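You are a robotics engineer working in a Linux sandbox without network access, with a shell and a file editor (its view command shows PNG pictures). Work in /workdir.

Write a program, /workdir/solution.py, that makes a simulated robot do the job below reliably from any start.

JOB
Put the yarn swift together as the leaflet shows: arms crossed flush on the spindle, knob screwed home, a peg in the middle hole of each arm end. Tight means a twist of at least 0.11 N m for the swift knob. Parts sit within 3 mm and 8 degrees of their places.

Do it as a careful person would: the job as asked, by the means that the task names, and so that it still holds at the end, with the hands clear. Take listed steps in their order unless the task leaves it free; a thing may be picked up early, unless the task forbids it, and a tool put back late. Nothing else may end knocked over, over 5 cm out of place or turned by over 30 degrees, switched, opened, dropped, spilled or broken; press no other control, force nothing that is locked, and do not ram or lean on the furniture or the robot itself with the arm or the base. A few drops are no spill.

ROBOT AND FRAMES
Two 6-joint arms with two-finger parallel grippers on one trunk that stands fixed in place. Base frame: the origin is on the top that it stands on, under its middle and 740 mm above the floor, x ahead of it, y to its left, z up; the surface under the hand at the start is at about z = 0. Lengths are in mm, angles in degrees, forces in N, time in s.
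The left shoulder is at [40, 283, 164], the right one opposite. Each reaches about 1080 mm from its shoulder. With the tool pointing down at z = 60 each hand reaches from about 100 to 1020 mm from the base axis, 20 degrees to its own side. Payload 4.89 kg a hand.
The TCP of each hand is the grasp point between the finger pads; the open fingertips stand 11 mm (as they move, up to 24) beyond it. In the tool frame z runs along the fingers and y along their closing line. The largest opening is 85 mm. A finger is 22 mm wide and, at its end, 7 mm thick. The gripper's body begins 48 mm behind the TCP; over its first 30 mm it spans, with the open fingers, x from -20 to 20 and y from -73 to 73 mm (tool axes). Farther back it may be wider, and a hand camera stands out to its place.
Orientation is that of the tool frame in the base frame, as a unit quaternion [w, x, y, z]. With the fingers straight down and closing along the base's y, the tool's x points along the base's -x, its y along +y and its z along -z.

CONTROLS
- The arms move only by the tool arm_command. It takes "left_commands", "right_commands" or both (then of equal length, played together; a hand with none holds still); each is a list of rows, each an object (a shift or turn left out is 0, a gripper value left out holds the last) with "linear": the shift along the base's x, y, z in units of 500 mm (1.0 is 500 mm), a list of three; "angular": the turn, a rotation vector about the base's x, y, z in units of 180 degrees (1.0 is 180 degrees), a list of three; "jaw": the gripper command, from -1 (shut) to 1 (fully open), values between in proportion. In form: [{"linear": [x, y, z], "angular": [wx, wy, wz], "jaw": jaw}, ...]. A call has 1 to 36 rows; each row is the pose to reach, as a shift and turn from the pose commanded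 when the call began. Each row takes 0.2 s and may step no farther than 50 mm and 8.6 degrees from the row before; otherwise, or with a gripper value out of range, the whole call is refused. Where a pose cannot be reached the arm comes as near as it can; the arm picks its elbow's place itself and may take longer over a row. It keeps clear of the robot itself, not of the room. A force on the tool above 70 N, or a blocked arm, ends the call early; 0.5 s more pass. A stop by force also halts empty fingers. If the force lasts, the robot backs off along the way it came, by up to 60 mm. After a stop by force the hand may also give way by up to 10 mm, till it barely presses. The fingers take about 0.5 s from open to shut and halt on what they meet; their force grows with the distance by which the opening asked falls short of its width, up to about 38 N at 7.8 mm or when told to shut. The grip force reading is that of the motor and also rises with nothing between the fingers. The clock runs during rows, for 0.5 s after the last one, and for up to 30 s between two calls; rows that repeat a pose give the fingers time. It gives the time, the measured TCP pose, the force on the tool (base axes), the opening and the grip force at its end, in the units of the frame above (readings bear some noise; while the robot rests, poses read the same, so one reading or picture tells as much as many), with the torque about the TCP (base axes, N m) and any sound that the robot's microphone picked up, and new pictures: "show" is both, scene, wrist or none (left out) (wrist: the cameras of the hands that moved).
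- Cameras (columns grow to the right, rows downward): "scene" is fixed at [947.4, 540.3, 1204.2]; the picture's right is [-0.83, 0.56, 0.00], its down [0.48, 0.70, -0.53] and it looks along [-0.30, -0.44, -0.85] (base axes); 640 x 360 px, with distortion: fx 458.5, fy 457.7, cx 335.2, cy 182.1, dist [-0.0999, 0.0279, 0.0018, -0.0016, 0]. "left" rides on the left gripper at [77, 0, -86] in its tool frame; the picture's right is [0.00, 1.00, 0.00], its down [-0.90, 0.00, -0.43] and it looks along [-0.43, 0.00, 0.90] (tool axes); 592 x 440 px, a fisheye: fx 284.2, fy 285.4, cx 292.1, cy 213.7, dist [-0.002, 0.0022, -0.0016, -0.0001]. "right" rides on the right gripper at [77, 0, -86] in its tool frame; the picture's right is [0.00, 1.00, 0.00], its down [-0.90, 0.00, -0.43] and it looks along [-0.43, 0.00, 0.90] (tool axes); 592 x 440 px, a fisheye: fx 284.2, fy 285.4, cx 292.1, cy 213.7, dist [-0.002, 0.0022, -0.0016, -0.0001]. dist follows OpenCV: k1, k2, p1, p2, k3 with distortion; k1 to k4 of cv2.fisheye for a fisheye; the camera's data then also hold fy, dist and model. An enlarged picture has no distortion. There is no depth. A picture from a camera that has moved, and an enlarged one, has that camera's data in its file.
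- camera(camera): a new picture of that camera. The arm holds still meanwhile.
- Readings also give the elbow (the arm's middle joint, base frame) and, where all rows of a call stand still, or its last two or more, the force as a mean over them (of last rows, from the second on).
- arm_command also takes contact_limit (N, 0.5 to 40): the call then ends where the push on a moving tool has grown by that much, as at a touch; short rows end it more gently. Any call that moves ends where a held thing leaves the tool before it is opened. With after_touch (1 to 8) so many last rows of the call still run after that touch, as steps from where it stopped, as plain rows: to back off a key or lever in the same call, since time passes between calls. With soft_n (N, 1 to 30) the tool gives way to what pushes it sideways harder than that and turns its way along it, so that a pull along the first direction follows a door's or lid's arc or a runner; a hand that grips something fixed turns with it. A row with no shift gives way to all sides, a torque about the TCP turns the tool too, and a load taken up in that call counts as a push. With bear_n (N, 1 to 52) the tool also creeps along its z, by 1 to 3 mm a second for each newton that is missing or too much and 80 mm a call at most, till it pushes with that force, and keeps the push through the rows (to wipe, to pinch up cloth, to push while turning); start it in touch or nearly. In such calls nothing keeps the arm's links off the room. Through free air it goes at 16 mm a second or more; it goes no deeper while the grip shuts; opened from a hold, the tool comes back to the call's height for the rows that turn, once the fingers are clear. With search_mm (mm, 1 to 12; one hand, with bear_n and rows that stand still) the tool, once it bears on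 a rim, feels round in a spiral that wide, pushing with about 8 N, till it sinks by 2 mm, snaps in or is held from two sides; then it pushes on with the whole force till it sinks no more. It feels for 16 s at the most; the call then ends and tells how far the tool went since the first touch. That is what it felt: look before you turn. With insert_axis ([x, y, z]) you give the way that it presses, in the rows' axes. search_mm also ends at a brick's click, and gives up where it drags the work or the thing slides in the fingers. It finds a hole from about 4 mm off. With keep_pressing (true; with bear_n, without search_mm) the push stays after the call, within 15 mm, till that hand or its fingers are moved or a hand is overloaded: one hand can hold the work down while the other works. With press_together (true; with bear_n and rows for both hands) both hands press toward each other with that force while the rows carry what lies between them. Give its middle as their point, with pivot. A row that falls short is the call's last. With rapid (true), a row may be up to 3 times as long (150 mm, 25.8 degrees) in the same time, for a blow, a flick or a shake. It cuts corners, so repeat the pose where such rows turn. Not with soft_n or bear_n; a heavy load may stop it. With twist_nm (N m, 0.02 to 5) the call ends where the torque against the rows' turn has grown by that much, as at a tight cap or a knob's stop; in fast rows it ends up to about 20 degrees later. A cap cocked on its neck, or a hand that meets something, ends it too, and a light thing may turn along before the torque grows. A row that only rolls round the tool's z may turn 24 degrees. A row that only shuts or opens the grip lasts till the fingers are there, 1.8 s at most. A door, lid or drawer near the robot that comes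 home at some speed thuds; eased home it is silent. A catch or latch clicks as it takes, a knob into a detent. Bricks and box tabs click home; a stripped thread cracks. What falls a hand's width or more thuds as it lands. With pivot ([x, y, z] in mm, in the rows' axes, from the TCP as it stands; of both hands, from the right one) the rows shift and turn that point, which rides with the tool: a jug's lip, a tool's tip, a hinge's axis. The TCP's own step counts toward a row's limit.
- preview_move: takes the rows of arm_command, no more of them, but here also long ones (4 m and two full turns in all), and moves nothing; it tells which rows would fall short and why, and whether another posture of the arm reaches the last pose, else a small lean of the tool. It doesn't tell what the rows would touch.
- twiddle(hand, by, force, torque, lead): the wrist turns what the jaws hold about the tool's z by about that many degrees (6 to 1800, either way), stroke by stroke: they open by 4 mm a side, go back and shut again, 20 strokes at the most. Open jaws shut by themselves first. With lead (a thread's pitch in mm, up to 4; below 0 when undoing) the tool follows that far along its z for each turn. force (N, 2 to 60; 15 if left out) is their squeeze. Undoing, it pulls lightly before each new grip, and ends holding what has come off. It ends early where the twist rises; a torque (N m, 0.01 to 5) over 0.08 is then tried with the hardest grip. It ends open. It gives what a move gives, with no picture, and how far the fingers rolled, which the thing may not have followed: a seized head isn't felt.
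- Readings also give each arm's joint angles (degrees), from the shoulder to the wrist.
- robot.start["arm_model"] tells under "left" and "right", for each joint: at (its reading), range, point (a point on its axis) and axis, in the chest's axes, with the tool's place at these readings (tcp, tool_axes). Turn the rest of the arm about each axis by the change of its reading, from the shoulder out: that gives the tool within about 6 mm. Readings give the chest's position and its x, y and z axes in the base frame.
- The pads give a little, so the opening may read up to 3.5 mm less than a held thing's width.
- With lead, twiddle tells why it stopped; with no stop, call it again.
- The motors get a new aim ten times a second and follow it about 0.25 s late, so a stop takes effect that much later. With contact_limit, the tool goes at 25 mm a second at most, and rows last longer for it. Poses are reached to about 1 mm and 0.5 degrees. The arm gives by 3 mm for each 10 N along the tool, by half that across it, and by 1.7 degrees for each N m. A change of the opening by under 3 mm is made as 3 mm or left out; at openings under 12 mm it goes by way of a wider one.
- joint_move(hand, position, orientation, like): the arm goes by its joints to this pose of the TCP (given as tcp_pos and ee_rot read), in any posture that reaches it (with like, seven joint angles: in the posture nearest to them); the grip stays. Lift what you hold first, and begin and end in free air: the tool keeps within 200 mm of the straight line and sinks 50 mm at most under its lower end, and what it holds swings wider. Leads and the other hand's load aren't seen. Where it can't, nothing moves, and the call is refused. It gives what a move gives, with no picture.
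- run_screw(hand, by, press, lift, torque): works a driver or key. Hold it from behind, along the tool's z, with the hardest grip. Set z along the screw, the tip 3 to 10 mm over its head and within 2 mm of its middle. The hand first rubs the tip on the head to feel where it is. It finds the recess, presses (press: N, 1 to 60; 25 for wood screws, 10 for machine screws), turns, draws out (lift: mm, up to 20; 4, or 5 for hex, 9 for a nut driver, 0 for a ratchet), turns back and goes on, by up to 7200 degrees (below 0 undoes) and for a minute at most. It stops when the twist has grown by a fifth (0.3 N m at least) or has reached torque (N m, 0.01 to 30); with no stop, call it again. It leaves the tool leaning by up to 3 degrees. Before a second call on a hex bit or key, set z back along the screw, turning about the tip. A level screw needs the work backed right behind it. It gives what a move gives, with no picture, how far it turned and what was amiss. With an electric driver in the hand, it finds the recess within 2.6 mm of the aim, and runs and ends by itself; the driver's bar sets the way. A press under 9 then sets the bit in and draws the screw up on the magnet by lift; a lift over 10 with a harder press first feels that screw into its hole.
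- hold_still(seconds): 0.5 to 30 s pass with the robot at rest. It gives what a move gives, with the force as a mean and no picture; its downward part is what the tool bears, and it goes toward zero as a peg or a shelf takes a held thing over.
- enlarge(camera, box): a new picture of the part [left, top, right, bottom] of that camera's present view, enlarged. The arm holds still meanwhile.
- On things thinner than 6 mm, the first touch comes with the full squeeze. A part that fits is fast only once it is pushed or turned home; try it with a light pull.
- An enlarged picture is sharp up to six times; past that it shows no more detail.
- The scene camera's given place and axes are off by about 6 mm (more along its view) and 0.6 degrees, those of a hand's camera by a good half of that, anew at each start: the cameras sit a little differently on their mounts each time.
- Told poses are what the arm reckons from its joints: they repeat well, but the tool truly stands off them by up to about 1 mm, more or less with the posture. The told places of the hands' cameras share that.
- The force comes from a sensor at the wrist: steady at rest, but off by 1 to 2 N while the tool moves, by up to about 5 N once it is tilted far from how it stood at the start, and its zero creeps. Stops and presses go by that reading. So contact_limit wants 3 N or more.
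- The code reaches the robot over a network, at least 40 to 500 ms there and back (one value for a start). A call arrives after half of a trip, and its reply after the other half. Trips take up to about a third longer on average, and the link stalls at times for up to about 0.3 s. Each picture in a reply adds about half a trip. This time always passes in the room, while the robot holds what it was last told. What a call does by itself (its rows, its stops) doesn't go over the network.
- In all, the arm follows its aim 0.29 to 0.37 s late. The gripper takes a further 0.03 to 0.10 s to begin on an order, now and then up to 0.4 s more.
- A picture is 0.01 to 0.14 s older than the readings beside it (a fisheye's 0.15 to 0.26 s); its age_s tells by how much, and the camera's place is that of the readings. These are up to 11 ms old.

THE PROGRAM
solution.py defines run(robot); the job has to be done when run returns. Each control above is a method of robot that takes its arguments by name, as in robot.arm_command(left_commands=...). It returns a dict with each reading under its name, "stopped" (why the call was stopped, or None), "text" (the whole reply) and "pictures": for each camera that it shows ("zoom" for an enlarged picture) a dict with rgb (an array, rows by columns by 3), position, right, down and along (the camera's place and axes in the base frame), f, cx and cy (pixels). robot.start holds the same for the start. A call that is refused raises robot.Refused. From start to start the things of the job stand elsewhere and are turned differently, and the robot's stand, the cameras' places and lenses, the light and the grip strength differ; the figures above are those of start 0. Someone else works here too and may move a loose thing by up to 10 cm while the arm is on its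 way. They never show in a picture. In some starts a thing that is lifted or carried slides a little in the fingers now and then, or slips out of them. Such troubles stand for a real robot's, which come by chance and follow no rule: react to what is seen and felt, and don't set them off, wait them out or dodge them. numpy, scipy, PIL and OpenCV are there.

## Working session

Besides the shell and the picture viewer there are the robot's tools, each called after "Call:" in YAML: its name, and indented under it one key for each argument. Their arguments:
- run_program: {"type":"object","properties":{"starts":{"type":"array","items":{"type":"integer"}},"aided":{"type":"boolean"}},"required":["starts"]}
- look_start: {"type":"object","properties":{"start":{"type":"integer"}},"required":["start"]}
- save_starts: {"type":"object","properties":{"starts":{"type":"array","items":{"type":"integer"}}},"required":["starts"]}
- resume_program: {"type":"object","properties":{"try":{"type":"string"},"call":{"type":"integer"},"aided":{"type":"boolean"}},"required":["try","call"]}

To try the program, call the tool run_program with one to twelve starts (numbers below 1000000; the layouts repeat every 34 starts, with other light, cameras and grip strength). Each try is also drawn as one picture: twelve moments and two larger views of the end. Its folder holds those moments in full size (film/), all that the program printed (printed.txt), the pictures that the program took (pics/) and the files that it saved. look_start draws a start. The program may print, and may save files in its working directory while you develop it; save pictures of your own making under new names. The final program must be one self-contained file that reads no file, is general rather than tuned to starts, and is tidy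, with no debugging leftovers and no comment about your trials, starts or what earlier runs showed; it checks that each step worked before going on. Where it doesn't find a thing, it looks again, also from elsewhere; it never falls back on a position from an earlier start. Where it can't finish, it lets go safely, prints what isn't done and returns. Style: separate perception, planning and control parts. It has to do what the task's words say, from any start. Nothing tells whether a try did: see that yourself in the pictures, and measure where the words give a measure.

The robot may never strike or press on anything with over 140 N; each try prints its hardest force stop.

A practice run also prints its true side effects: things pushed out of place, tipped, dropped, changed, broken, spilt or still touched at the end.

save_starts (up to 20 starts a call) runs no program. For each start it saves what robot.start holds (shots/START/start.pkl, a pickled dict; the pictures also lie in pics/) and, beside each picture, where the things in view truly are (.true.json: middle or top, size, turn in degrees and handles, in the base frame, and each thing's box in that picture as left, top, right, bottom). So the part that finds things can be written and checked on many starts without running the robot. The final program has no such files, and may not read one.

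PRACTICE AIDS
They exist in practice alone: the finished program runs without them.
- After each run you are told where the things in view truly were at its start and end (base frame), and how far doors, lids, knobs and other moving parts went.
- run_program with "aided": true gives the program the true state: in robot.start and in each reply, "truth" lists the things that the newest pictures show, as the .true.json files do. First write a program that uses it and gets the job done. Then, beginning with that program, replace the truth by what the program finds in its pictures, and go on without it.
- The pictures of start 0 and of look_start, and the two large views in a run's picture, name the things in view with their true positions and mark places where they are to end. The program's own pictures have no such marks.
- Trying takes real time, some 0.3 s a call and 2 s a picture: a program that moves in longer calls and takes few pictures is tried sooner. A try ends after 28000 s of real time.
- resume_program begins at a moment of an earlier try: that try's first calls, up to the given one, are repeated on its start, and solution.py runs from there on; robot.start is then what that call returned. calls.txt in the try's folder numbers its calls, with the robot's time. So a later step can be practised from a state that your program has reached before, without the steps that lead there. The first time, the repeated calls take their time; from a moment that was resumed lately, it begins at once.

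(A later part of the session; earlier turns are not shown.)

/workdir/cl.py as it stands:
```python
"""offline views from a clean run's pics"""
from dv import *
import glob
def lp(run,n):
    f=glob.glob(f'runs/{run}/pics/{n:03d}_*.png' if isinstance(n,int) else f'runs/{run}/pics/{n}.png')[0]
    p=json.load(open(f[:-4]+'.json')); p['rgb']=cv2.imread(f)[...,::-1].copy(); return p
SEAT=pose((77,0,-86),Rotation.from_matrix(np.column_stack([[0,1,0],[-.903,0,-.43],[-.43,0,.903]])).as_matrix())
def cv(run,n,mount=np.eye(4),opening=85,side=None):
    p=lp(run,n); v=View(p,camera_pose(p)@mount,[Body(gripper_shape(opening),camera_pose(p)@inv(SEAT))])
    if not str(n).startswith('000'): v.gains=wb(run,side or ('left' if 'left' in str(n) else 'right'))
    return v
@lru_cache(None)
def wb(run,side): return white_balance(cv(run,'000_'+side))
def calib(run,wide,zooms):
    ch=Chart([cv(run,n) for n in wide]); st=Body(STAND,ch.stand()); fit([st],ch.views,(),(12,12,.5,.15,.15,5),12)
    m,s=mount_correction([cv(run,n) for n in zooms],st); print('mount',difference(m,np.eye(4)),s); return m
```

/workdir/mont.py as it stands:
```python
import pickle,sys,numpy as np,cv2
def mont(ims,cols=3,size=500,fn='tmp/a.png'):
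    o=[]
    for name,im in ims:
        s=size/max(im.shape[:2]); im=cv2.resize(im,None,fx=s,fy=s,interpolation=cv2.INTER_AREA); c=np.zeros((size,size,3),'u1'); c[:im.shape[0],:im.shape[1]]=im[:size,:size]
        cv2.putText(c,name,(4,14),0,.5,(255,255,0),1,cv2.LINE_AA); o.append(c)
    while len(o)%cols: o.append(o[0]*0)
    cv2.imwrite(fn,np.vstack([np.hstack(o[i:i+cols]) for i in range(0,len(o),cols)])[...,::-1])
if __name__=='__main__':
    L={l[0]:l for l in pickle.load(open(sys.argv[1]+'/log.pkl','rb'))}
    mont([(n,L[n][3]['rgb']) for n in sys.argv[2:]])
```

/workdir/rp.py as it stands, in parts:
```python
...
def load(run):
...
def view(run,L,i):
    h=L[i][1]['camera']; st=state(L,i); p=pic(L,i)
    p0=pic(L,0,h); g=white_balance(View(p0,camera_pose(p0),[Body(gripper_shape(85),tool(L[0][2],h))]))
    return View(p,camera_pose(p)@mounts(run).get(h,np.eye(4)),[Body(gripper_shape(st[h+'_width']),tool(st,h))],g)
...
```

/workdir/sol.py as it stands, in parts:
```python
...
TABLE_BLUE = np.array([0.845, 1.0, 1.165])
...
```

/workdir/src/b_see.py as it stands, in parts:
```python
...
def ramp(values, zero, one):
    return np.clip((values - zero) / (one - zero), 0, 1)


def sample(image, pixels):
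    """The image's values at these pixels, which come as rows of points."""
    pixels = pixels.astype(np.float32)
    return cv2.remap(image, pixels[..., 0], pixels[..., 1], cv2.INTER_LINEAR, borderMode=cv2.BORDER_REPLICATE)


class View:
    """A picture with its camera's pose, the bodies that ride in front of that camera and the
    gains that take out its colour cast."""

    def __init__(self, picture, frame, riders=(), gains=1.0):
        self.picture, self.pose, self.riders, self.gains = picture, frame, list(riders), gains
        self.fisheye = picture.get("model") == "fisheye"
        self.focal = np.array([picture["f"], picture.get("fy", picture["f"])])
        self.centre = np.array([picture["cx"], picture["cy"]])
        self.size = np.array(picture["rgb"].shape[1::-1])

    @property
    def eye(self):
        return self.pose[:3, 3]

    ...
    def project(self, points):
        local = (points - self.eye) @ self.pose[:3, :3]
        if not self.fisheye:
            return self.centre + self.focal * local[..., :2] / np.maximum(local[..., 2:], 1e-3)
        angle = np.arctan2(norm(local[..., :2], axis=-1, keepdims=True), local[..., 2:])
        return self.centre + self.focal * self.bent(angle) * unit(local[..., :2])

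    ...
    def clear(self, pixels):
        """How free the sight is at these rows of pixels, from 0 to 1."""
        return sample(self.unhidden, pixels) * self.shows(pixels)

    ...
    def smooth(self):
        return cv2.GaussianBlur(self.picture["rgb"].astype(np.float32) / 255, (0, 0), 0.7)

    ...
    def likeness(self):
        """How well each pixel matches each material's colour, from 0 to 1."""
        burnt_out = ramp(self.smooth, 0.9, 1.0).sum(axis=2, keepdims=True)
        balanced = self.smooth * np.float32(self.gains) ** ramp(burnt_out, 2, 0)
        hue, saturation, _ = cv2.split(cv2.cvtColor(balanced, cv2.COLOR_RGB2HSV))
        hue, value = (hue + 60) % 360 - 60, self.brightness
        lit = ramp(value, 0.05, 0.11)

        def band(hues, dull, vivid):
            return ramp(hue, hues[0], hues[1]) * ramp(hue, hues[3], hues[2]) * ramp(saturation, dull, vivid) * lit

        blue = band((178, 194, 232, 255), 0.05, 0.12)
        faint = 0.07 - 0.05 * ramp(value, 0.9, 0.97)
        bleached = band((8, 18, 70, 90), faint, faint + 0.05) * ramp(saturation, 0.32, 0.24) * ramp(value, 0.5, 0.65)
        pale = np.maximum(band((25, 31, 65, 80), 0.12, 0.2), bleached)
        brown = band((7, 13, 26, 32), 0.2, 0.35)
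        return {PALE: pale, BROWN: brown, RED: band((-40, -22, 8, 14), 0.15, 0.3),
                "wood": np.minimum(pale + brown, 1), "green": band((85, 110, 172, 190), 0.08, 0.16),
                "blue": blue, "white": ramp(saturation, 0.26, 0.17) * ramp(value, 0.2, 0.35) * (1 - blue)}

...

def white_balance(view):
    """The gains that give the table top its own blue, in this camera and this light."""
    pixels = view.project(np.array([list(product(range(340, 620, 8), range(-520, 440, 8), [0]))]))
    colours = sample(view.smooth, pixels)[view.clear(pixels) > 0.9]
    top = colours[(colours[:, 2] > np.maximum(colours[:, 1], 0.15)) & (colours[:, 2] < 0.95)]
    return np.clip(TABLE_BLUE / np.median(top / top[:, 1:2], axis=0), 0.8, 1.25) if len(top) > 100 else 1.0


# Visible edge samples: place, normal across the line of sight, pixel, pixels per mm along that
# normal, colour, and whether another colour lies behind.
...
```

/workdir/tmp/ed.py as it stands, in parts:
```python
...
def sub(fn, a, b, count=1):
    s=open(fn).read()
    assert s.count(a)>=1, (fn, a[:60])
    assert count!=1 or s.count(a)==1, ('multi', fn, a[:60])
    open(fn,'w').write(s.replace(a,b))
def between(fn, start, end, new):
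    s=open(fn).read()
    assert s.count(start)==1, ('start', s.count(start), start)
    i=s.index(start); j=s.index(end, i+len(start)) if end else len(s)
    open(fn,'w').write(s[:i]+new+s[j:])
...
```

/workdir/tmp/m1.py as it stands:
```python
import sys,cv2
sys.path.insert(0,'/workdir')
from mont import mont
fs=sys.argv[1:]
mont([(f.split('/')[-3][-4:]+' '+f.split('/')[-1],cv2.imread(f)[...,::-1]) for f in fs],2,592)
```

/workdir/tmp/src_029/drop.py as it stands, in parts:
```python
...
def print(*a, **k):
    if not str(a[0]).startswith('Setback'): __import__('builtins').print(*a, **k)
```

View /workdir/tmp/a.png

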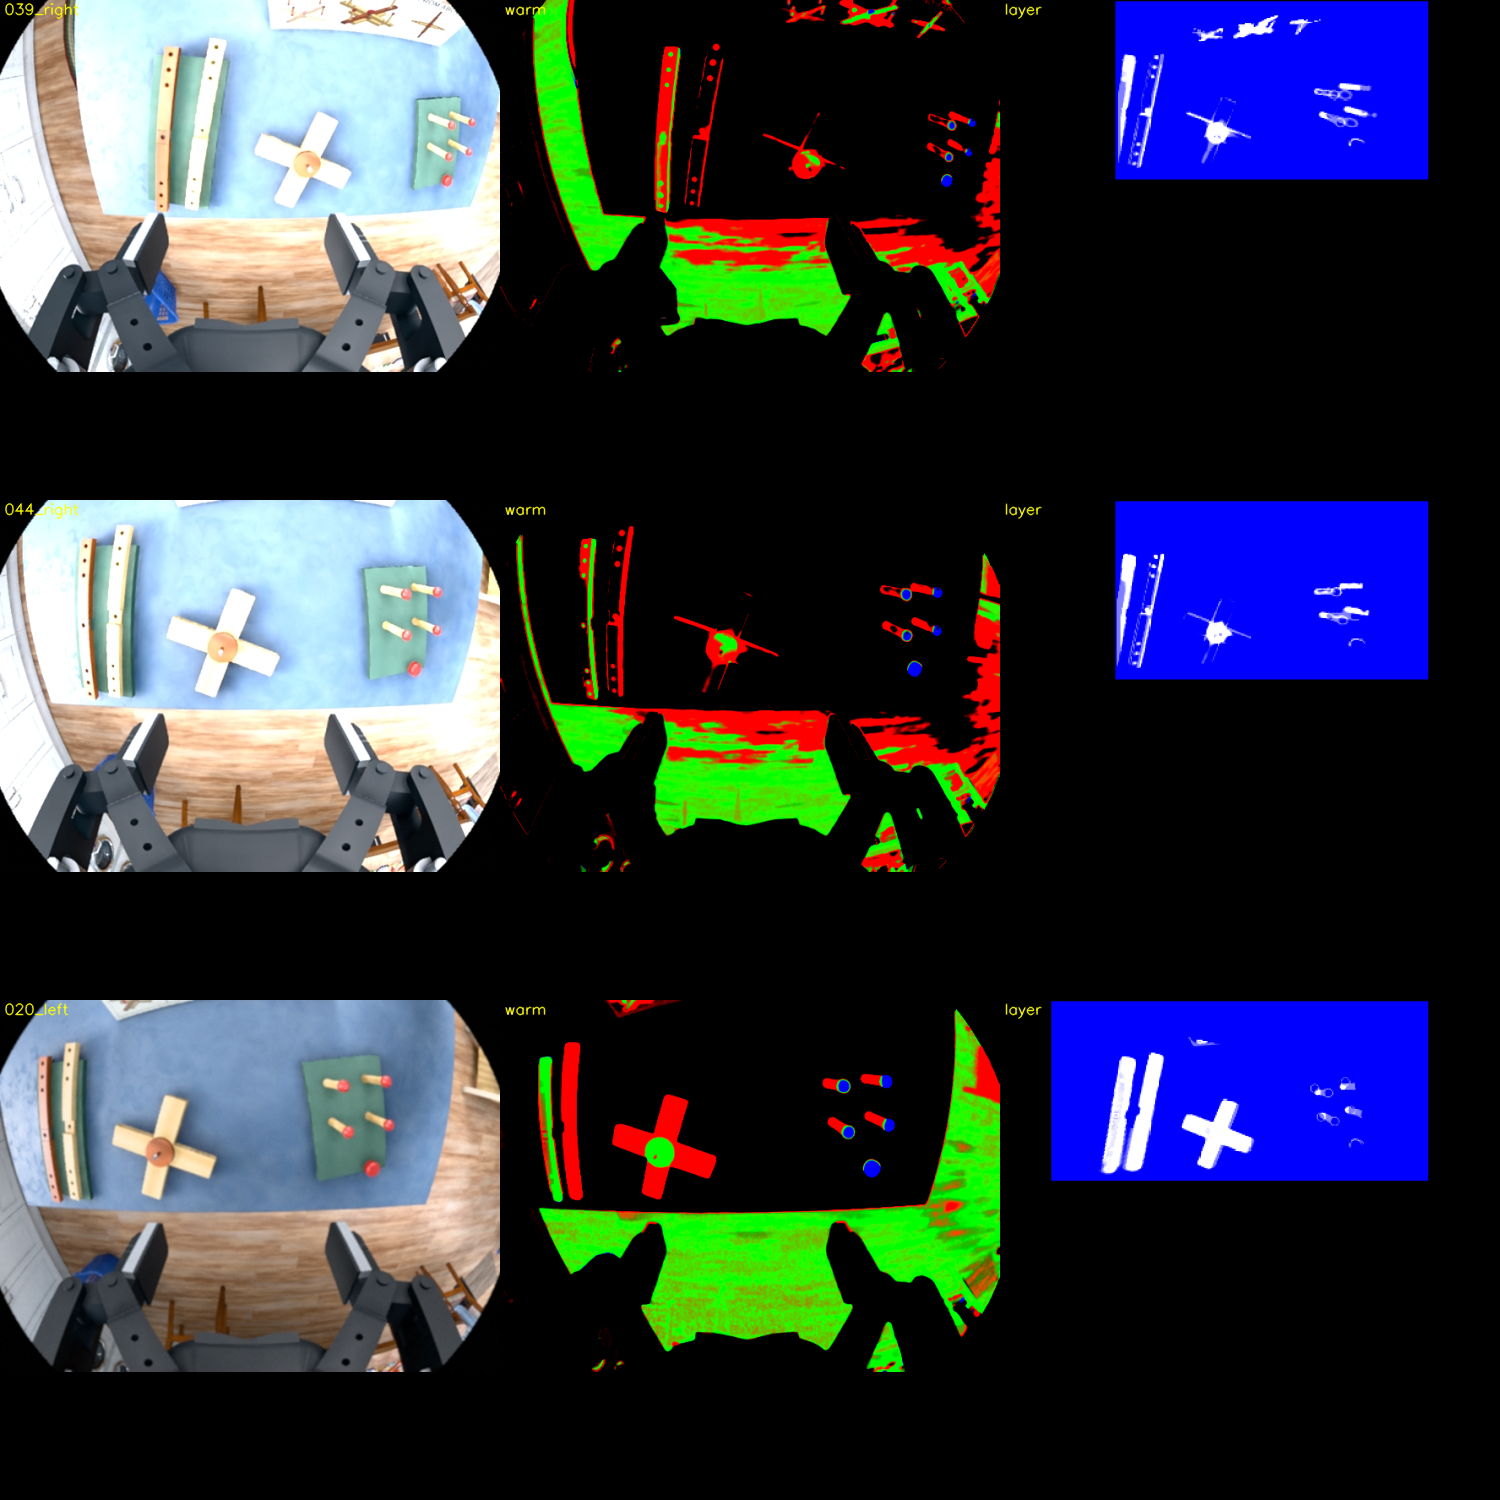

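```bash
cd /workdir && python3 tmp/m1.py runs/040_start3005/pics/000_right.png runs/040_start3005/pics/000_left.png runs/040_start3005/pics/042_right.png runs/040_start3005/pics/057_right.png; cat runs/040_start3005/pics/042_right.json; ls; ls shots | wc -l
```

```text
{"position": [387.8, -48.7, 485.6], "right": [-0.0009, 1.0, -0.0016], "down": [0.9013, 0.0015, 0.4331], "along": [0.4331, -0.001, -0.9013], "f": 284.2, "cx": 292.1, "cy": 213.7, "fy": 285.4, "dist": [-0.002, 0.0022, -0.0016, -0.0001], "model": "fisheye", "age_s": 0.22}D.pkl
aligned.pkl
build.py
cases.py
cl.py
cols.pkl
colstat.py
cs.py
devlib.py
dv.py
gains.pkl
geo.py
geo2.py
geofit.py
kn.py
leaflets.pkl
lint.py
mont.py
moves.py
old
pegreg.py
pics
rp.py
runs
scr.py
scr2.py
scr3.py
scr4.py
scr5.py
seg.sh
shots
shw.py
sm.py
sol.py
solution.py
src
st.py
start0
t1.py
t10.py
t2.py
t3.py
t4.py
t5.py
t6.py
t7.py
t8.py
t9.py
tab.py
tmp
214
```

View /workdir/tmp/a.png

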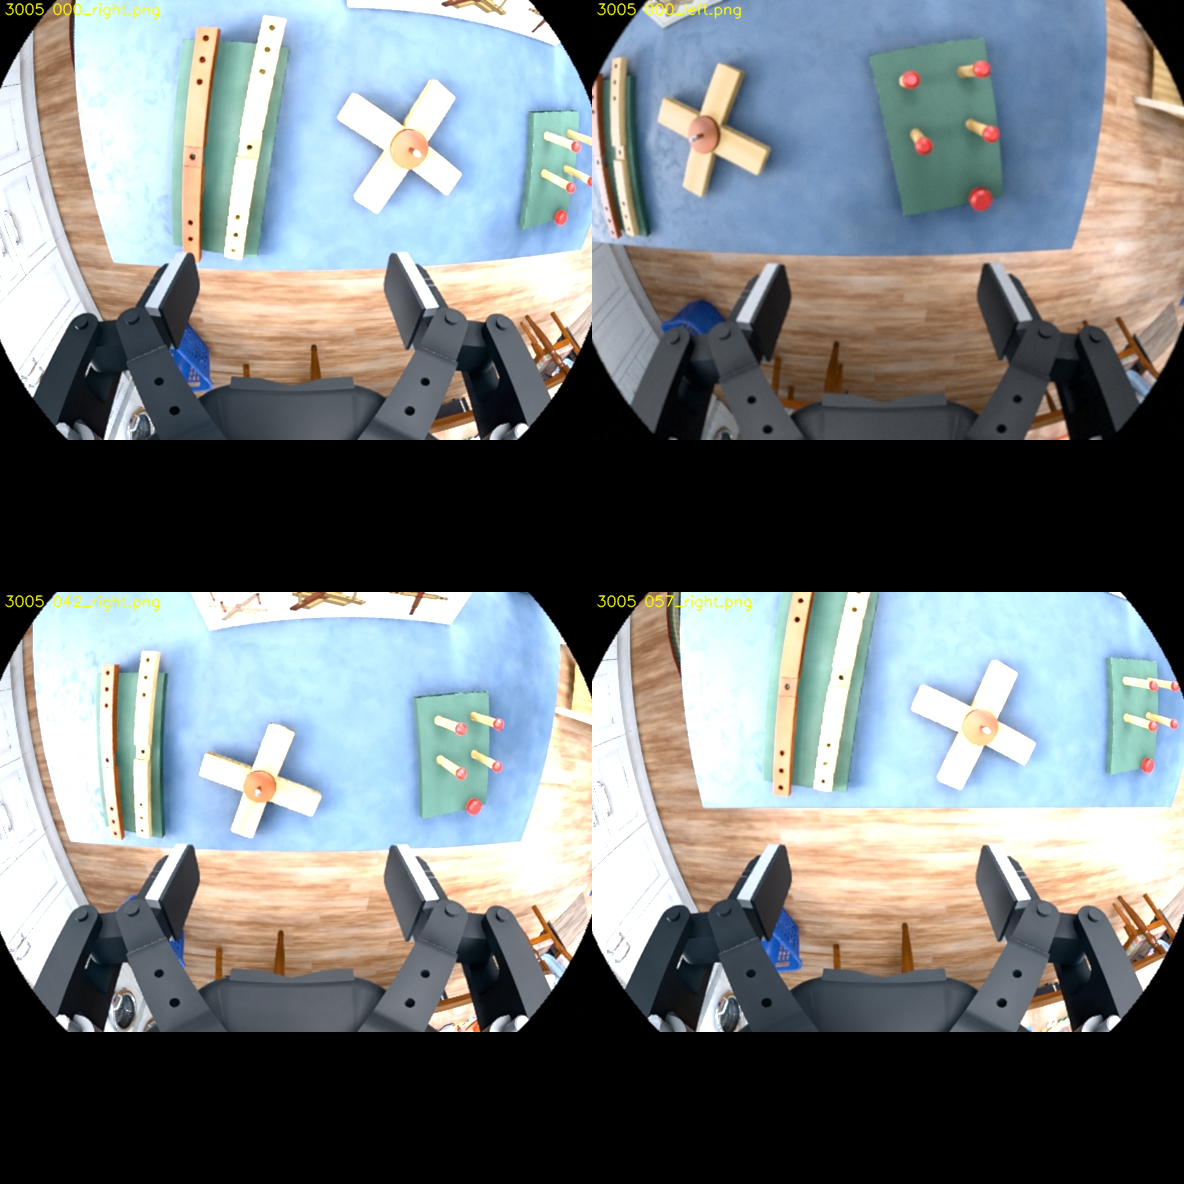

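```bash
cd /workdir && cat dv.py; cat scr5.py | head -70; cat build.py; cat src/hook.py; cat colstat.py | head -50
```

```text
import os; os.system('python3 /workdir/build.py')
import pickle, time, json, sys, numpy as np, cv2
import sol as S
from sol import *
from mont import mont
np.set_printoptions(precision=2,suppress=True,linewidth=170)
def log(r): return {l[0]:l for l in pickle.load(open(f'runs/{r}/log.pkl','rb'))}
def tool(st,h):
    q=st[h+'_ee_rot']; return pose(st[h+'_tcp_pos'],Rotation.from_quat([*q[1:],q[0]]).as_matrix())
def mkview(l,mount=np.eye(4)):
    _,h,st,p=l
    return View(p,camera_pose(p)@mount,[Body(gripper_shape(st[h+'_width']),tool(st,h))])
def overlay(view,bodies,around=()):
    im=view.picture['rgb'].copy(); k=1 if not view.fisheye else 2
    if k>1: im=cv2.resize(im,None,fx=k,fy=k)
    s=sight(bodies,view,around)
    if len(s.points):
        f=edge_offsets(view,s,.4)[1]
        for u,o,g in zip(s.pixels,s.outline,f):
            u=(u+.5)*k-.5
            cv2.circle(im,(int(u[0]*16),int(u[1]*16)),22,((0,255,0) if o else (0,255,255)) if g else (255,0,255),-1,cv2.LINE_AA,4)
    return im
def ps(b):
    T=b.pose if hasattr(b,'pose') else b
    return f'{T[:3,3].round(2)} h{heading(T):.1f} tilt{swing(UP,T[:3,2])[:2].round(1)}'
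def ms(m): return f'(o{m.outline:.2f} e{m.edges:.2f} n{m.count})'
from scr import *
import sys
R=pickle.load(open('cols.pkl','rb')); R.pop((2027,'left'))
if not os.path.exists('gains.pkl'): pickle.dump({a:shot(*a)[0].gains for a in R},open('gains.pkl','wb'))
G=pickle.load(open('gains.pkl','rb'))
for power in map(float,sys.argv[1:]):
    T={}
    for a,r in R.items():
        for k,x in r.items():
            if len(x)<30: continue
            v=View.__new__(View); v.smooth=(x[None]/255).astype('f4'); v.gains=G[a]**power
            for name,c in dict(table=('blue',PALE),pale=(PALE,BROWN),brown=(BROWN,PALE,RED),red=(RED,BROWN),green=('green',PALE)).items():
                if name==k:
                    for i,cc in enumerate(c): T.setdefault((k,cc,i),[]).append((v.likeness[cc].mean(),a))
    print('power',power)
    for (k,c,i),L in T.items():
        L=sorted(L,reverse=i>0); print('  ',k,'as',c,np.array([L[int(len(L)*p)][0] for p in (.02,.05,.2)]).round(2),' '.join(f'{a[0]}{a[1][0]}:{x:.2f}' for x,a in L[:5]))
import sys,glob
src=''.join(open(f).read() for f in sorted(glob.glob('/workdir/src/[a-d]_*.py')))
open('/workdir/sol.py','w').write(src)
if len(sys.argv)>1:
    extra='' if sys.argv[1]=='final' else ''.join(open(f'/workdir/src/{n}.py').read() for n in sys.argv[1].split('+'))
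    if len(sys.argv)>2: extra=extra.replace('_LIMIT = 99999','_LIMIT = '+sys.argv[2])
    open('/workdir/solution.py','w').write(src+extra+''.join('\n'+a+'\n' for a in sys.argv[3:]))


# ---- development hook ----
import pickle as _pk, time as _tm, traceback as _tb
_LIMIT = 99999
np.set_printoptions(suppress=True)
_NOTE = set(); _LOG = []; _TR = []; _run = run; _T0 = _tm.time()
def _ps(T): return f'{T[:3,3].round(2)} h{heading(T):.1f} t{swing(UP,T[:3,2])[:2].round(1)}'
class _Rec:
    def __init__(s, r):
        s.r = r; s.start = r.start; s.Refused = r.Refused; _LOG.append(('start', {}, s.pack(r.start)))
    def pack(s, rep):
        rep = dict(rep)
        if rep.get('pictures'):
            rep['pictures'] = {k: dict(p, rgb=None) for k, p in rep['pictures'].items()}
        return rep
    def __getattr__(s, name):
        def call(**k):
            if len(_LOG) > _LIMIT: raise KeyboardInterrupt
            try: rep = getattr(s.r, name)(**k)
            except s.Refused as e:
                _LOG.append((name, k, str(e))); _TR.append(f'#{len(_LOG)-1} REFUSED {e}'); raise
            _LOG.append((name, k, dict(s.pack(rep), real=_tm.time()-_T0)))
            if rep.get('text') and any(w in rep['text'] for w in ('crack', 'leant')): _NOTE.add(rep['text'][max(rep['text'].find('crack'), rep['text'].find('leant'))-25:][:60].replace('\n',' '))
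            if name == 'arm_command':
                h = 'left' if 'left_commands' in k else 'right'
                ex = [l.replace('the commanded pose is now the measured one','').replace('since the first touch','')[:200] for l in rep['text'].split('\n') if not l.startswith(('left_', 'right_', 'chest', 'clock')) and 'joints allow' not in l and 'so far' not in l and 'as much as was asked' not in l]
                _TR.append(f"#{len(_LOG)-1} t{rep['clock']} {h[0]} n{len(k[h+'_commands'])} {rep[h+'_tcp_pos']} j6={rep[h+'_joint angles'][6]} F{rep.get(h+'_mean force',rep[h+'_contact_force'])} T{rep[h+'_ft_torque']} w{rep[h+'_width']} g{rep[h+'_grip_force']} {ex if ex else ''}")
            else:
                _TR.append(f'#{len(_LOG)-1} {name}')
            return rep
        return call
def _trace(owner, name, show=lambda a, r: ''):
    f = owner[name] if isinstance(owner, dict) else getattr(owner, name)
    def g(*a, **k):
        if not isinstance(owner, dict): _TR.append(f'> {name} ' + ' '.join(getattr(getattr(x, 'shape', x), 'name', '') for x in a[1:] if isinstance(x, (Body, Shape))))
        try: r = f(*a, **k)
        except Setback as e:
            _TR.append(f'! {name}: {e}'); raise
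        t = show(a, r)
        if t: _TR.append(f'  {name}: {t}')
        return r
    if isinstance(owner, dict): owner[name] = g
    else: setattr(owner, name, g)
_G = globals(); _quiet = [0]
_trace(_G, 'fit', lambda a, m: '' if _quiet[0] else f'{a[0][0].shape.name}x{len(a[0])} {_ps(a[0][0].pose)} o{m.outline:.2f} e{m.edges:.2f} n{m.count}')
_bg = best_guess
def best_guess(body, guesses, views, around, *a, **k):
    _quiet[0] += 1
    try: r = _bg(body, guesses, views, around, *a, **k)
    finally: _quiet[0] -= 1
    m = agreement([body], views, around); _TR.append(f'  best: {body.shape.name} {_ps(body.pose)} o{m.outline:.2f} e{m.edges:.2f} n{m.count}'); return r
_trace(_G, 'mount_correction', lambda a, r: f'{None if r[0] is None else difference(r[0],np.eye(4)).round(2)} spread {r[1]:.2f}')
_trace(_G, 'plan_grasp', lambda a, r: 'None' if r is None else f'{r.hand.side} {r.tool[:3,3].round(1)} {[np.round(x) for x in lean_and_turn(r.tool)]} direct {r.direct}')
_trace(_G, 'plan_rest', lambda a, r: f'{r[:3,3].round(1)} {[np.round(x) for x in lean_and_turn(r)]}')
_trace(Job, 'survey', lambda a, r: '; '.join(f'{b.shape.name} {b.position.round().astype(int)}' for b in a[0].things()))
_trace(Job, 'watch_load', lambda a, r: _ps(pose(rotation=TOOL_DOWN) @ a[0].hand.grip))
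_trace(Job, 'drive', lambda a, r: f'{r} miss {np.round(a[1].miss(a[0].hand.load),2)}')
_trace(_G, 'leaflet_drift', lambda a, r: f'{np.round(r,1)}')
_trace(_G, 'plan_push', lambda a, r: f'{r[0].side} {r[1][:3,3].round()} {r[2][:3,3].round()} {[np.round(x) for x in lean_and_turn(r[1])]}')
_trace(_G, 'plan_drag', lambda a, r: 'None' if r is None else f'{r[0].side} {r[1][:3,3].round()} {[np.round(x) for x in lean_and_turn(r[1])]} way {r[2].round(2)}')
_trace(Job, 'accept', lambda a, r: f'{r}')
for _n in ('mount', 'pick', 'lift', 'put_down', 'align', 'run_down', 'tighten', 'regrip_knob', 'free_hand', 'insert', 'straighten_leaflet', 'review', 'drag', 'turn_cross', 'make_room'): _trace(Job, _n)
def run(robot):
    try: _run(_Rec(robot) if not hasattr(type(robot), 'replay') else robot)
    except KeyboardInterrupt: print('limit')
    except Exception:
        if hasattr(type(robot), 'replay'): raise
        print(_tb.format_exc()[-900:])
    finally:
        if not hasattr(type(robot), 'replay'):
            open('trace.txt', 'w').write('\n'.join(_TR)); _pk.dump(_LOG, open('rec.pkl', 'wb'))
            print(f'real {_tm.time()-_T0:.0f}s cpu {_tm.process_time():.0f}s calls {len(_LOG)}', sorted(_NOTE)[-2:] or '')
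import json,pickle,numpy as np,cv2,glob
from scipy.spatial.transform import Rotation as R
def proj(p,P):
    M=np.array([p['right'],p['down'],p['along']]).T;Pc=(np.array(P,float)-p['position'])@M
    r=np.hypot(Pc[:,0],Pc[:,1]);th=np.arctan2(r,Pc[:,2]); return np.c_[p['cx']+p['f']*th*Pc[:,0]/r,p['cy']+p['fy']*th*Pc[:,1]/r]
S={}
for f in glob.glob('shots/*/start.pkl'):
    d=pickle.load(open(f,'rb'))
    for h in('left','right'):
        p=d['pictures'][h]; hsv=cv2.cvtColor(cv2.GaussianBlur(p['rgb'],(0,0),1).astype('f4')/255,cv2.COLOR_RGB2HSV)
        def add(k,P):
            uv=proj(p,P).round().astype(int); ok=(uv[:,0]>90)&(uv[:,0]<500)&(uv[:,1]>3)&(uv[:,1]<245)
            if ok.any():
                v=hsv[uv[ok,1],uv[ok,0]].copy(); v[:,0]=(v[:,0]+60)%360-60; S.setdefault(k,[]).append(np.r_[np.median(v,0),int(f.split('/')[1])])
        for t in json.load(open(f.replace('start.pkl',f'pics/000_{h}.true.json')))['things']:
            c=np.array(t['centre']);M=R.from_euler('z',t['yaw'],degrees=True);n=t['name']
            if n=='swift stand':
                add('foot',c+M.apply([[70,0,-9],[-70,0,-9],[0,70,-9],[0,-70,-9]]));add('disc',c+M.apply([[17,0,1],[-17,0,1],[0,17,1],[0,-17,1]]));add('table',c+M.apply([[75,75,-31],[-75,75,-31],[-75,-75,-31],[75,-75,-31]]))
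            if n.endswith('arm'): add(n,c+M.apply([[x,0,8] for x in(-80,-60,-40,40,60,80)]))
            if n=='swift knob': add('knob',c+[[0,0,11]])
            if n=='swift peg': add('peg',c+[[0,0,42]])
            if n=='swift peg board': add('board',c+M.apply([[0,0,9],[60,-60,9],[-60,-60,9],[0,-100,9]]))
            if n=='swift leaflet': add('leaf',c+M.apply([[x,-91,-125] for x in range(-190,191,20)]))
np.set_printoptions(precision=2,suppress=True)
for k,v in S.items():
    v=np.array(v); print(k,len(v),'H',np.percentile(v[:,0],[0,3,50,97,100]).round(),'S',np.percentile(v[:,1],[0,3,50,97]),'V',np.percentile(v[:,2],[0,3,50,97]), v[v[:,1].argsort()[:3],3])
```

Call:
save_starts:
  starts: [3005]

```text
shots/3005: start.pkl, pics/000_scene.true.json, pics/000_right.true.json, pics/000_left.true.json
```

```bash
cd /workdir && cat scr.py; for f in scr2.py scr3.py scr4.py; do echo "## $f"; cat $f; done; nproc
```

```text
"""lighting screen on saved starts: cached aligned views + bodies"""
from dv import *
import glob,os
from multiprocessing import Pool
SH={'swift stand':(STAND,31),'pale arm':(PALE_ARM,0),'dark arm':(DARK_ARM,0),'swift peg':(PEG,49),'swift knob':(KNOB,11.5)}
def bodies_of(things):
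    out=[];boards=[]
    for t in things:
        if t['name'] in SH:
            s,h=SH[t['name']]; out.append(Body(s,pose(np.array(t['centre'])-UP*h)@spin(t['yaw'])))
        elif 'board' in t['name'] or 'block' in t['name']:
            boards.append(Body(Shape('board',[Block((0,0,0),np.array(t['size'])/2)]),pose(t['centre'])@spin(t['yaw'])))
    return out,boards
def shot(n,h,mount=np.eye(4)):
    st=pickle.load(open(f'shots/{n}/start.pkl','rb')); p=st['pictures'][h]
    v=View(p,mount@camera_pose(p),[Body(gripper_shape(85),tool(st,h))])
    if 'white_balance' in globals(): v.gains=white_balance(v)
    return (v,*bodies_of(json.load(open(f'shots/{n}/pics/000_{h}.true.json'))['things']))
def align(a):
    v,b,bo=shot(*a)
    if not b: return a,None
    before=b[0].pose; fit(b,[v],bo,(6,6,5,.6,.6,.6),10)
    return a,before@inv(b[0].pose)
if __name__=='__main__':
    A=[(int(n),h) for n in sorted(os.listdir('shots'),key=int) for h in ('left','right')]
    with Pool(2) as P: pickle.dump({a:m for a,m in P.map(align,A) if m is not None},open('aligned.pkl','wb'))
## scr2.py
from scr import *
M=pickle.load(open('aligned.pkl','rb'))
def one(a):
    v,b,bo=shot(*a,M[a]); r={}
    for sh in (STAND,PALE_ARM,DARK_ARM,KNOB,PEG):
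        bb=[x for x in b if x.shape is sh]
        if bb:
            s=sight(bb,v,b+bo)
            if s.outline.sum()>25: r[sh.name]=colour_ends(v,s)[s.outline].mean()
    g=np.array(list(product(range(360,620,10),range(-560,420,10),[0])),float)
    ok=np.ones(len(g),bool)
    for x in b+bo: ok&=(x.distance(g)>12)&~x.meets(g,unit(v.eye-g))
    px=v.project(g)[None]; ok&=(sample(v.unhidden,px)*v.shows(px))[0]>.9
    r['blue']=sample(v.likeness['blue'],px)[0][ok].mean()
    return a,r
with Pool(2) as P: R=dict(P.map(one,list(M)))
for k in ('stand','pale arm','dark arm','knob','peg','blue'):
    L=sorted((r[k],a) for a,r in R.items() if k in r)
    print(k,len(L),'pct',np.percentile([l[0] for l in L],[2,10,50]).round(2),' '.join(f'{a[0]}{a[1][0]}:{x:.2f}' for x,a in L[:14]))
print([R.get(a) for a in ((1028,'right'),(1029,'right'))])
## scr3.py
from scr import *
M=pickle.load(open('aligned.pkl','rb'))
def pts(v,g,occ,own=None):
    ok=np.ones(len(g),bool)
    for x in occ:
        if x is not own: ok&=(x.distance(g)>(10 if x.shape.colours or own is None else -1))&~x.meets(g,unit(v.eye-g))
    px=v.project(g)[None]; ok&=(sample(v.unhidden,px)*v.shows(px))[0]>.9
    ok&=norm(px[0]-v.centre,axis=1)<250
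    im=cv2.GaussianBlur(v.picture['rgb'].astype('f4'),(0,0),.7)
    return sample(im,px)[0][ok]
def one(a):
    v,b,bo=shot(*a,M[a]); r={k:[np.zeros((0,3))] for k in ('table','pale','brown','red','green')}
    r['table'].append(pts(v,np.array(list(product(range(360,620,10),range(-560,420,10),[0])),float),b+bo))
    for x in b+bo:
        if x.shape is STAND: k='pale'; g=[(s*d,o,22) for s in(-1,1) for d in range(45,100,6) for o in(-10,0,10)]; g+=[(q,p,z) for p,q,z in g]
        elif x.shape in ARMS: k='pale' if x.shape is PALE_ARM else 'brown'; g=[(s*d,o,9) for s in(-1,1) for d in range(25,95,4) for o in(-5,5)]
        elif x.shape is KNOB: k='red'; g=np.vstack([circle(12)*q+UP*23 for q in(7,10)])
        elif x.shape is PEG: k='red'; g=circle(8)*4+UP*96
        else: k='green'; h=x.shape.blocks[0].half; g=[(p*h[0],q*h[1],h[2]) for p in np.linspace(-.85,.85,14) for q in np.linspace(-.85,.85,14)]
        r[k].append(pts(v,carry(x.pose,g),b+bo,x))
    return a,{k:np.vstack(x) for k,x in r.items()}
with Pool(2) as P: pickle.dump(dict(P.map(one,list(M))),open('cols.pkl','wb'))
## scr4.py
"""single-view convergence test from perturbed poses"""
from scr import *
import sys
M=pickle.load(open('aligned.pkl','rb'))
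def one(a):
    v,b,bo=shot(*a,M[a]); r={}; rng=np.random.default_rng(a[0])
    for sh in (STAND,PALE_ARM,DARK_ARM,KNOB,PEG):
        for x in [x for x in b if x.shape is sh][:1]:
            s=sight([x],v,b+bo)
            if s.outline.sum()<25 or np.median(norm(s.pixels-v.centre,axis=1))>215: continue
            t=x.pose; d=rng.uniform(0,6.28); x.pose=motion(np.r_[5*np.cos(d),5*np.sin(d),0,0,0,rng.uniform(-1,1)],x.position)@t
            m=fit([x],[v],b+bo,(12,12,.1,.1,.1,5),12); e=difference(x.pose,t); x.pose=t
            r[sh.name]=(norm(e[:2]),m.outline,m.edges,believable(m))
    return a,r
with Pool(2) as P: R=dict(P.map(one,[a for a in M if a!=(2027,'left')]))
for k in ('stand','pale arm','dark arm','knob','peg'):
    L=[(r[k],a) for a,r in R.items() if k in r]; X=np.array([l[0] for l in L],float)
    print(k,len(L),'err',np.percentile(X[:,0],[50,90,98]).round(2),'o',np.percentile(X[:,1],[1,5,50]).round(2),'e',np.percentile(X[:,2],[1,5,50]).round(2),'unbelieved',int((X[:,3]==0).sum()),' '.join(f'{a[0]}{a[1][0]}:{x[0]:.1f}/{x[1]:.2f}/{x[2]:.2f}' for x,a in sorted(L,key=lambda l:l[0][1]+l[0][2])[:5]))
2
```

```bash
cd /workdir && cp -r src tmp/src_040 && time python3 scr.py && time python3 scr3.py && cat > tmp/x1.py <<'EOF'
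import pickle,numpy as np
np.set_printoptions(precision=2,suppress=True,linewidth=170)
R=pickle.load(open('cols.pkl','rb'))
med=lambda x: np.median(x,0) if len(x)>10 else np.full(3,np.nan)
T={a:{k:med(x) for k,x in r.items()} for a,r in R.items()}
L=sorted(T,key=lambda a:-np.nan_to_num(T[a]['table'][1]))
print(len(L),np.nanpercentile([T[a]['table'][1] for a in L],[0,1,5,25,50,75,95,99,100]))
for a in L[:16]+L[-8:]: print(a,*[f'{k[0]}{np.nan_to_num(x).round().astype(int)}' for k,x in T[a].items()])
for k in ('pale','brown','green','red'):
    X=np.array([T[a][k]/T[a]['table'][1] for a in L if T[a][k].max()<245])
    print(k,len(X),np.nanpercentile(X,[1,10,50,90,99],axis=0).T)
EOF
python3 tmp/x1.py
```

```text
430 [ 79.8  102.11 112.17 129.1  141.99 155.14 181.59 215.86 254.68]
(2027, 'left') t[255 255 255] p[255 255 255] b[0 0 0] r[255 253 249] g[255 255 255]
(2125, 'right') t[214 241 254] p[255 255 235] b[255 208 174] r[252 170 161] g[185 221 178]
(3005, 'right') t[186 231 255] p[255 255 255] b[255 219 170] r[0 0 0] g[131 183 169]
(2125, 'left') t[202 223 249] p[254 254 238] b[0 0 0] r[254 164 159] g[184 220 182]
(2071, 'left') t[187 218 251] p[254 254 235] b[0 0 0] r[254 156 146] g[161 207 177]
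(124, 'right') t[186 212 231] p[255 255 220] b[255 180 127] r[0 0 0] g[147 177 141]
(2025, 'left') t[182 211 244] p[255 254 219] b[0 0 0] r[255 145 141] g[147 187 162]
(2025, 'right') t[185 207 240] p[254 254 227] b[254 169 117] r[0 0 0] g[145 176 151]
(2114, 'right') t[190 207 234] p[255 245 218] b[255 177 144] r[0 0 0] g[112 131 111]
(2111, 'left') t[174 203 243] p[254 255 241] b[0 0 0] r[255 148 145] g[152 198 176]
(2017, 'left') t[173 199 225] p[0 0 0] b[0 0 0] r[255 153 147] g[143 183 161]
(2009, 'left') t[173 196 223] p[0 0 0] b[0 0 0] r[255 150 144] g[154 192 166]
(26, 'left') t[168 193 214] p[254 253 202] b[0 0 0] r[252  84  70] g[113 146 120]
(2134, 'left') t[161 190 225] p[0 0 0] b[0 0 0] r[252 114 109] g[136 178 158]
(2114, 'left') t[176 188 208] p[255 229 198] b[0 0 0] r[232  73  65] g[106 128 110]
(29, 'right') t[160 187 210] p[254 234 203] b[247 154 113] r[0 0 0] g[111 143 122]
(2098, 'left') t[ 85 104 128] p[244 206 151] b[0 0 0] r[159  40  31] g[46 71 57]
(2135, 'right') t[ 84 104 134] p[221 189 147] b[177 106  76] r[166  57  59] g[69 96 88]
(27, 'right') t[ 87 102 121] p[236 193 136] b[178 102  67] r[169  49  44] g[66 87 71]
(2083, 'right') t[ 83 102 125] p[237 195 137] b[166  99  61] r[212  75  68] g[ 83 110  96]
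(24, 'right') t[ 82 102 124] p[212 185 139] b[177 116  89] r[0 0 0] g[58 80 67]
(2118, 'left') t[ 86  97 111] p[222 185 142] b[0 0 0] r[196  52  40] g[78 98 79]
(1029, 'right') t[69 86 99] p[218 180 118] b[181 132 102] r[188  60  44] g[63 89 66]
(2097, 'right') t[ 67  80 100] p[158 135 108] b[121  66  40] r[0 0 0] g[55 76 68]
pale 171 [[1.43 1.56 1.8  2.03 2.33]
 [1.32 1.39 1.58 1.76 1.93]
 [1.08 1.13 1.24 1.35 1.46]]
brown 193 [[1.16 1.35 1.48 1.7  1.92]
 [0.62 0.77 0.86 1.02 1.27]
 [0.27 0.41 0.54 0.74 1.04]]
green 429 [[0.43 0.55 0.66 0.75 0.84]
 [0.62 0.76 0.89 0.98 1.03]
 [0.48 0.62 0.75 0.84 0.93]]
red 239 [[1.04 1.28 1.59 1.79 2.03]
 [0.27 0.38 0.56 0.72 0.9 ]
 [0.21 0.32 0.51 0.68 0.84]]
real	2m35.956s
user	4m56.541s
sys	0m4.556s

real	0m21.760s
user	0m33.384s
sys	0m8.329s
```

```bash
cd /workdir/tmp && cat > e_gl.py <<'EOF'
from ed import *
sub(B, '''class View:
    """A picture with its camera's pose, the bodies that ride in front of that camera and the
    gains that take out its colour cast."""

    def __init__(self, picture, frame, riders=(), gains=1.0):
        self.picture, self.pose, self.riders, self.gains = picture, frame, list(riders), gains
''', '''# How a camera renders the light: the gains that take out its colour cast, and how surely it is
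# overexposed, from 0 to 1.
Light = namedtuple("Light", "gains glare", defaults=[1.0, 0.0])


class View:
    """A picture with its camera's pose, the bodies that ride in front of that camera and its light."""

    def __init__(self, picture, frame, riders=(), light=Light()):
        self.picture, self.pose, self.riders, self.light = picture, frame, list(riders), light
''')
sub(B, '''        """How well each pixel matches each material's colour, from 0 to 1."""
        burnt_out = ramp(self.smooth, 0.9, 1.0).sum(axis=2, keepdims=True)
        balanced = self.smooth * np.float32(self.gains) ** ramp(burnt_out, 2, 0)
''', '''        """How well each pixel matches each material's colour, from 0 to 1. In glare, pale wood looks
        white, and dark wood much like the shaded side of pale wood."""
        burnt_out = ramp(self.smooth, 0.9, 1.0)
        balanced = self.smooth * np.float32(self.light.gains) ** ramp(burnt_out.sum(axis=2, keepdims=True), 2, 0)
''')
sub(B, '''        pale = np.maximum(band((25, 31, 65, 80), 0.12, 0.2), bleached)
        brown = band((7, 13, 26, 32), 0.2, 0.35)
''', '''        blank = self.light.glare * ramp(self.smooth.min(axis=2), 0.9, 0.95)
        washed = self.light.glare * ramp(burnt_out[..., 0], 0.4, 0.8) * band((7, 13, 46, 54), 0.12, 0.2)
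        pale = np.max([band((25, 31, 65, 80), 0.12, 0.2), bleached, blank], axis=0) * (1 - 0.28 * washed)
        brown = np.maximum(band((7, 13, 26, 32), 0.2, 0.35), washed)
''')
between(B, 'def white_balance(view):', '# Visible edge samples', '''def measure_light(view):
    """The light in this camera, judged by the blue of the table top."""
    pixels = view.project(np.array([list(product(range(340, 620, 8), range(-520, 440, 8), [0]))]))
    colours = sample(view.smooth, pixels)[view.clear(pixels) > 0.9]
    top = colours[colours[:, 2] > np.maximum(colours[:, 1], 0.15)]
    sound = top[top[:, 2] < 0.95]
    gains = np.clip(TABLE_BLUE / np.median(sound / sound[:, 1:2], axis=0), 0.8, 1.25) if len(sound) > 100 else 1.0
    return Light(gains, float(ramp(np.median(top[:, 1]), 0.68, 0.76)) if len(top) > 100 else 0.0)


''')
EOF
cat ed.py; python3 e_gl.py; cd ..; grep -n "white_balance\|gains" src/*.py scr*.py cl.py rp.py pegreg.py; grep -n -A12 "def measure_light" src/b_see.py
```

```text
import re
def sub(fn, a, b, count=1):
    s=open(fn).read()
    assert s.count(a)>=1, (fn, a[:60])
    assert count!=1 or s.count(a)==1, ('multi', fn, a[:60])
    open(fn,'w').write(s.replace(a,b))
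def between(fn, start, end, new):
    s=open(fn).read()
    assert s.count(start)==1, ('start', s.count(start), start)
    i=s.index(start); j=s.index(end, i+len(start)) if end else len(s)
    open(fn,'w').write(s[:i]+new+s[j:])
A,B,C,D,H=['/workdir/src/'+n for n in ('a_model.py','b_see.py','c_plan.py','d_ctl.py','hook.py')]
src/b_see.py:21:# How a camera renders the light: the gains that take out its colour cast, and how surely it is
src/b_see.py:23:Light = namedtuple("Light", "gains glare", defaults=[1.0, 0.0])
src/b_see.py:91:        balanced = self.smooth * np.float32(self.light.gains) ** ramp(burnt_out.sum(axis=2, keepdims=True), 2, 0)
src/b_see.py:130:    gains = np.clip(TABLE_BLUE / np.median(sound / sound[:, 1:2], axis=0), 0.8, 1.25) if len(sound) > 100 else 1.0
src/b_see.py:131:    return Light(gains, float(ramp(np.median(top[:, 1]), 0.68, 0.76)) if len(top) > 100 else 0.0)
src/b_see.py:159:    against_self = body.shape.inside((points + 1.5 * normals)[:, None] - rays[:, None] * RAY_STEPS).any(axis=1)
src/b_see.py:160:    outline = contour & (colours != METAL) & ~(against_self & ((colours != BROWN) | (body.shape is not STAND)))
src/b_see.py:314:    """Clear edges make up for an outline that is lost against a background of the same colour."""
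src/b_see.py:442:        cells that are seen against it count only by the given share."""
src/c_plan.py:124:    """What speaks against the hand standing at this pose and drawing back from it."""
src/c_plan.py:153:    """What speaks against the arm's posture for this tool pose. A steep upper arm may nudge the
src/c_plan.py:172:    """What speaks against the arm's postures at this tool pose and this far before it."""
src/c_plan.py:177:    """What speaks against this hand pointing straight down at a point."""
src/c_plan.py:314:    """What speaks against taking a part up again. A lying knob or peg is taken slantwise from its top."""
src/d_ctl.py:33:        self.gains = white_balance(View(self.lens, camera_pose(self.lens), self.riders))
src/d_ctl.py:152:        return View(picture, camera_pose(picture) @ self.mount, self.riders, self.gains)
scr.py:17:    if 'white_balance' in globals(): v.gains=white_balance(v)
scr5.py:4:if not os.path.exists('gains.pkl'): pickle.dump({a:shot(*a)[0].gains for a in R},open('gains.pkl','wb'))
scr5.py:5:G=pickle.load(open('gains.pkl','rb'))
scr5.py:11:            v=View.__new__(View); v.smooth=(x[None]/255).astype('f4'); v.gains=G[a]**power
cl.py:10:    if not str(n).startswith('000'): v.gains=wb(run,side or ('left' if 'left' in str(n) else 'right'))
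cl.py:13:def wb(run,side): return white_balance(cv(run,'000_'+side))
rp.py:54:    p0=pic(L,0,h); g=white_balance(View(p0,camera_pose(p0),[Body(gripper_shape(85),tool(L[0][2],h))]))
124:def measure_light(view):
125-    """The light in this camera, judged by the blue of the table top."""
126-    pixels = view.project(np.array([list(product(range(340, 620, 8), range(-520, 440, 8), [0]))]))
127-    colours = sample(view.smooth, pixels)[view.clear(pixels) > 0.9]
128-    top = colours[colours[:, 2] > np.maximum(colours[:, 1], 0.15)]
129-    sound = top[top[:, 2] < 0.95]
130-    gains = np.clip(TABLE_BLUE / np.median(sound / sound[:, 1:2], axis=0), 0.8, 1.25) if len(sound) > 100 else 1.0
131-    return Light(gains, float(ramp(np.median(top[:, 1]), 0.68, 0.76)) if len(top) > 100 else 0.0)
132-
133-
134-# Visible edge samples: place, normal across the line of sight, pixel, pixels per mm along that
135-# normal, colour, and whether another colour lies behind.
136-Sight = namedtuple("Sight", "points normals pixels across colours outline")
```

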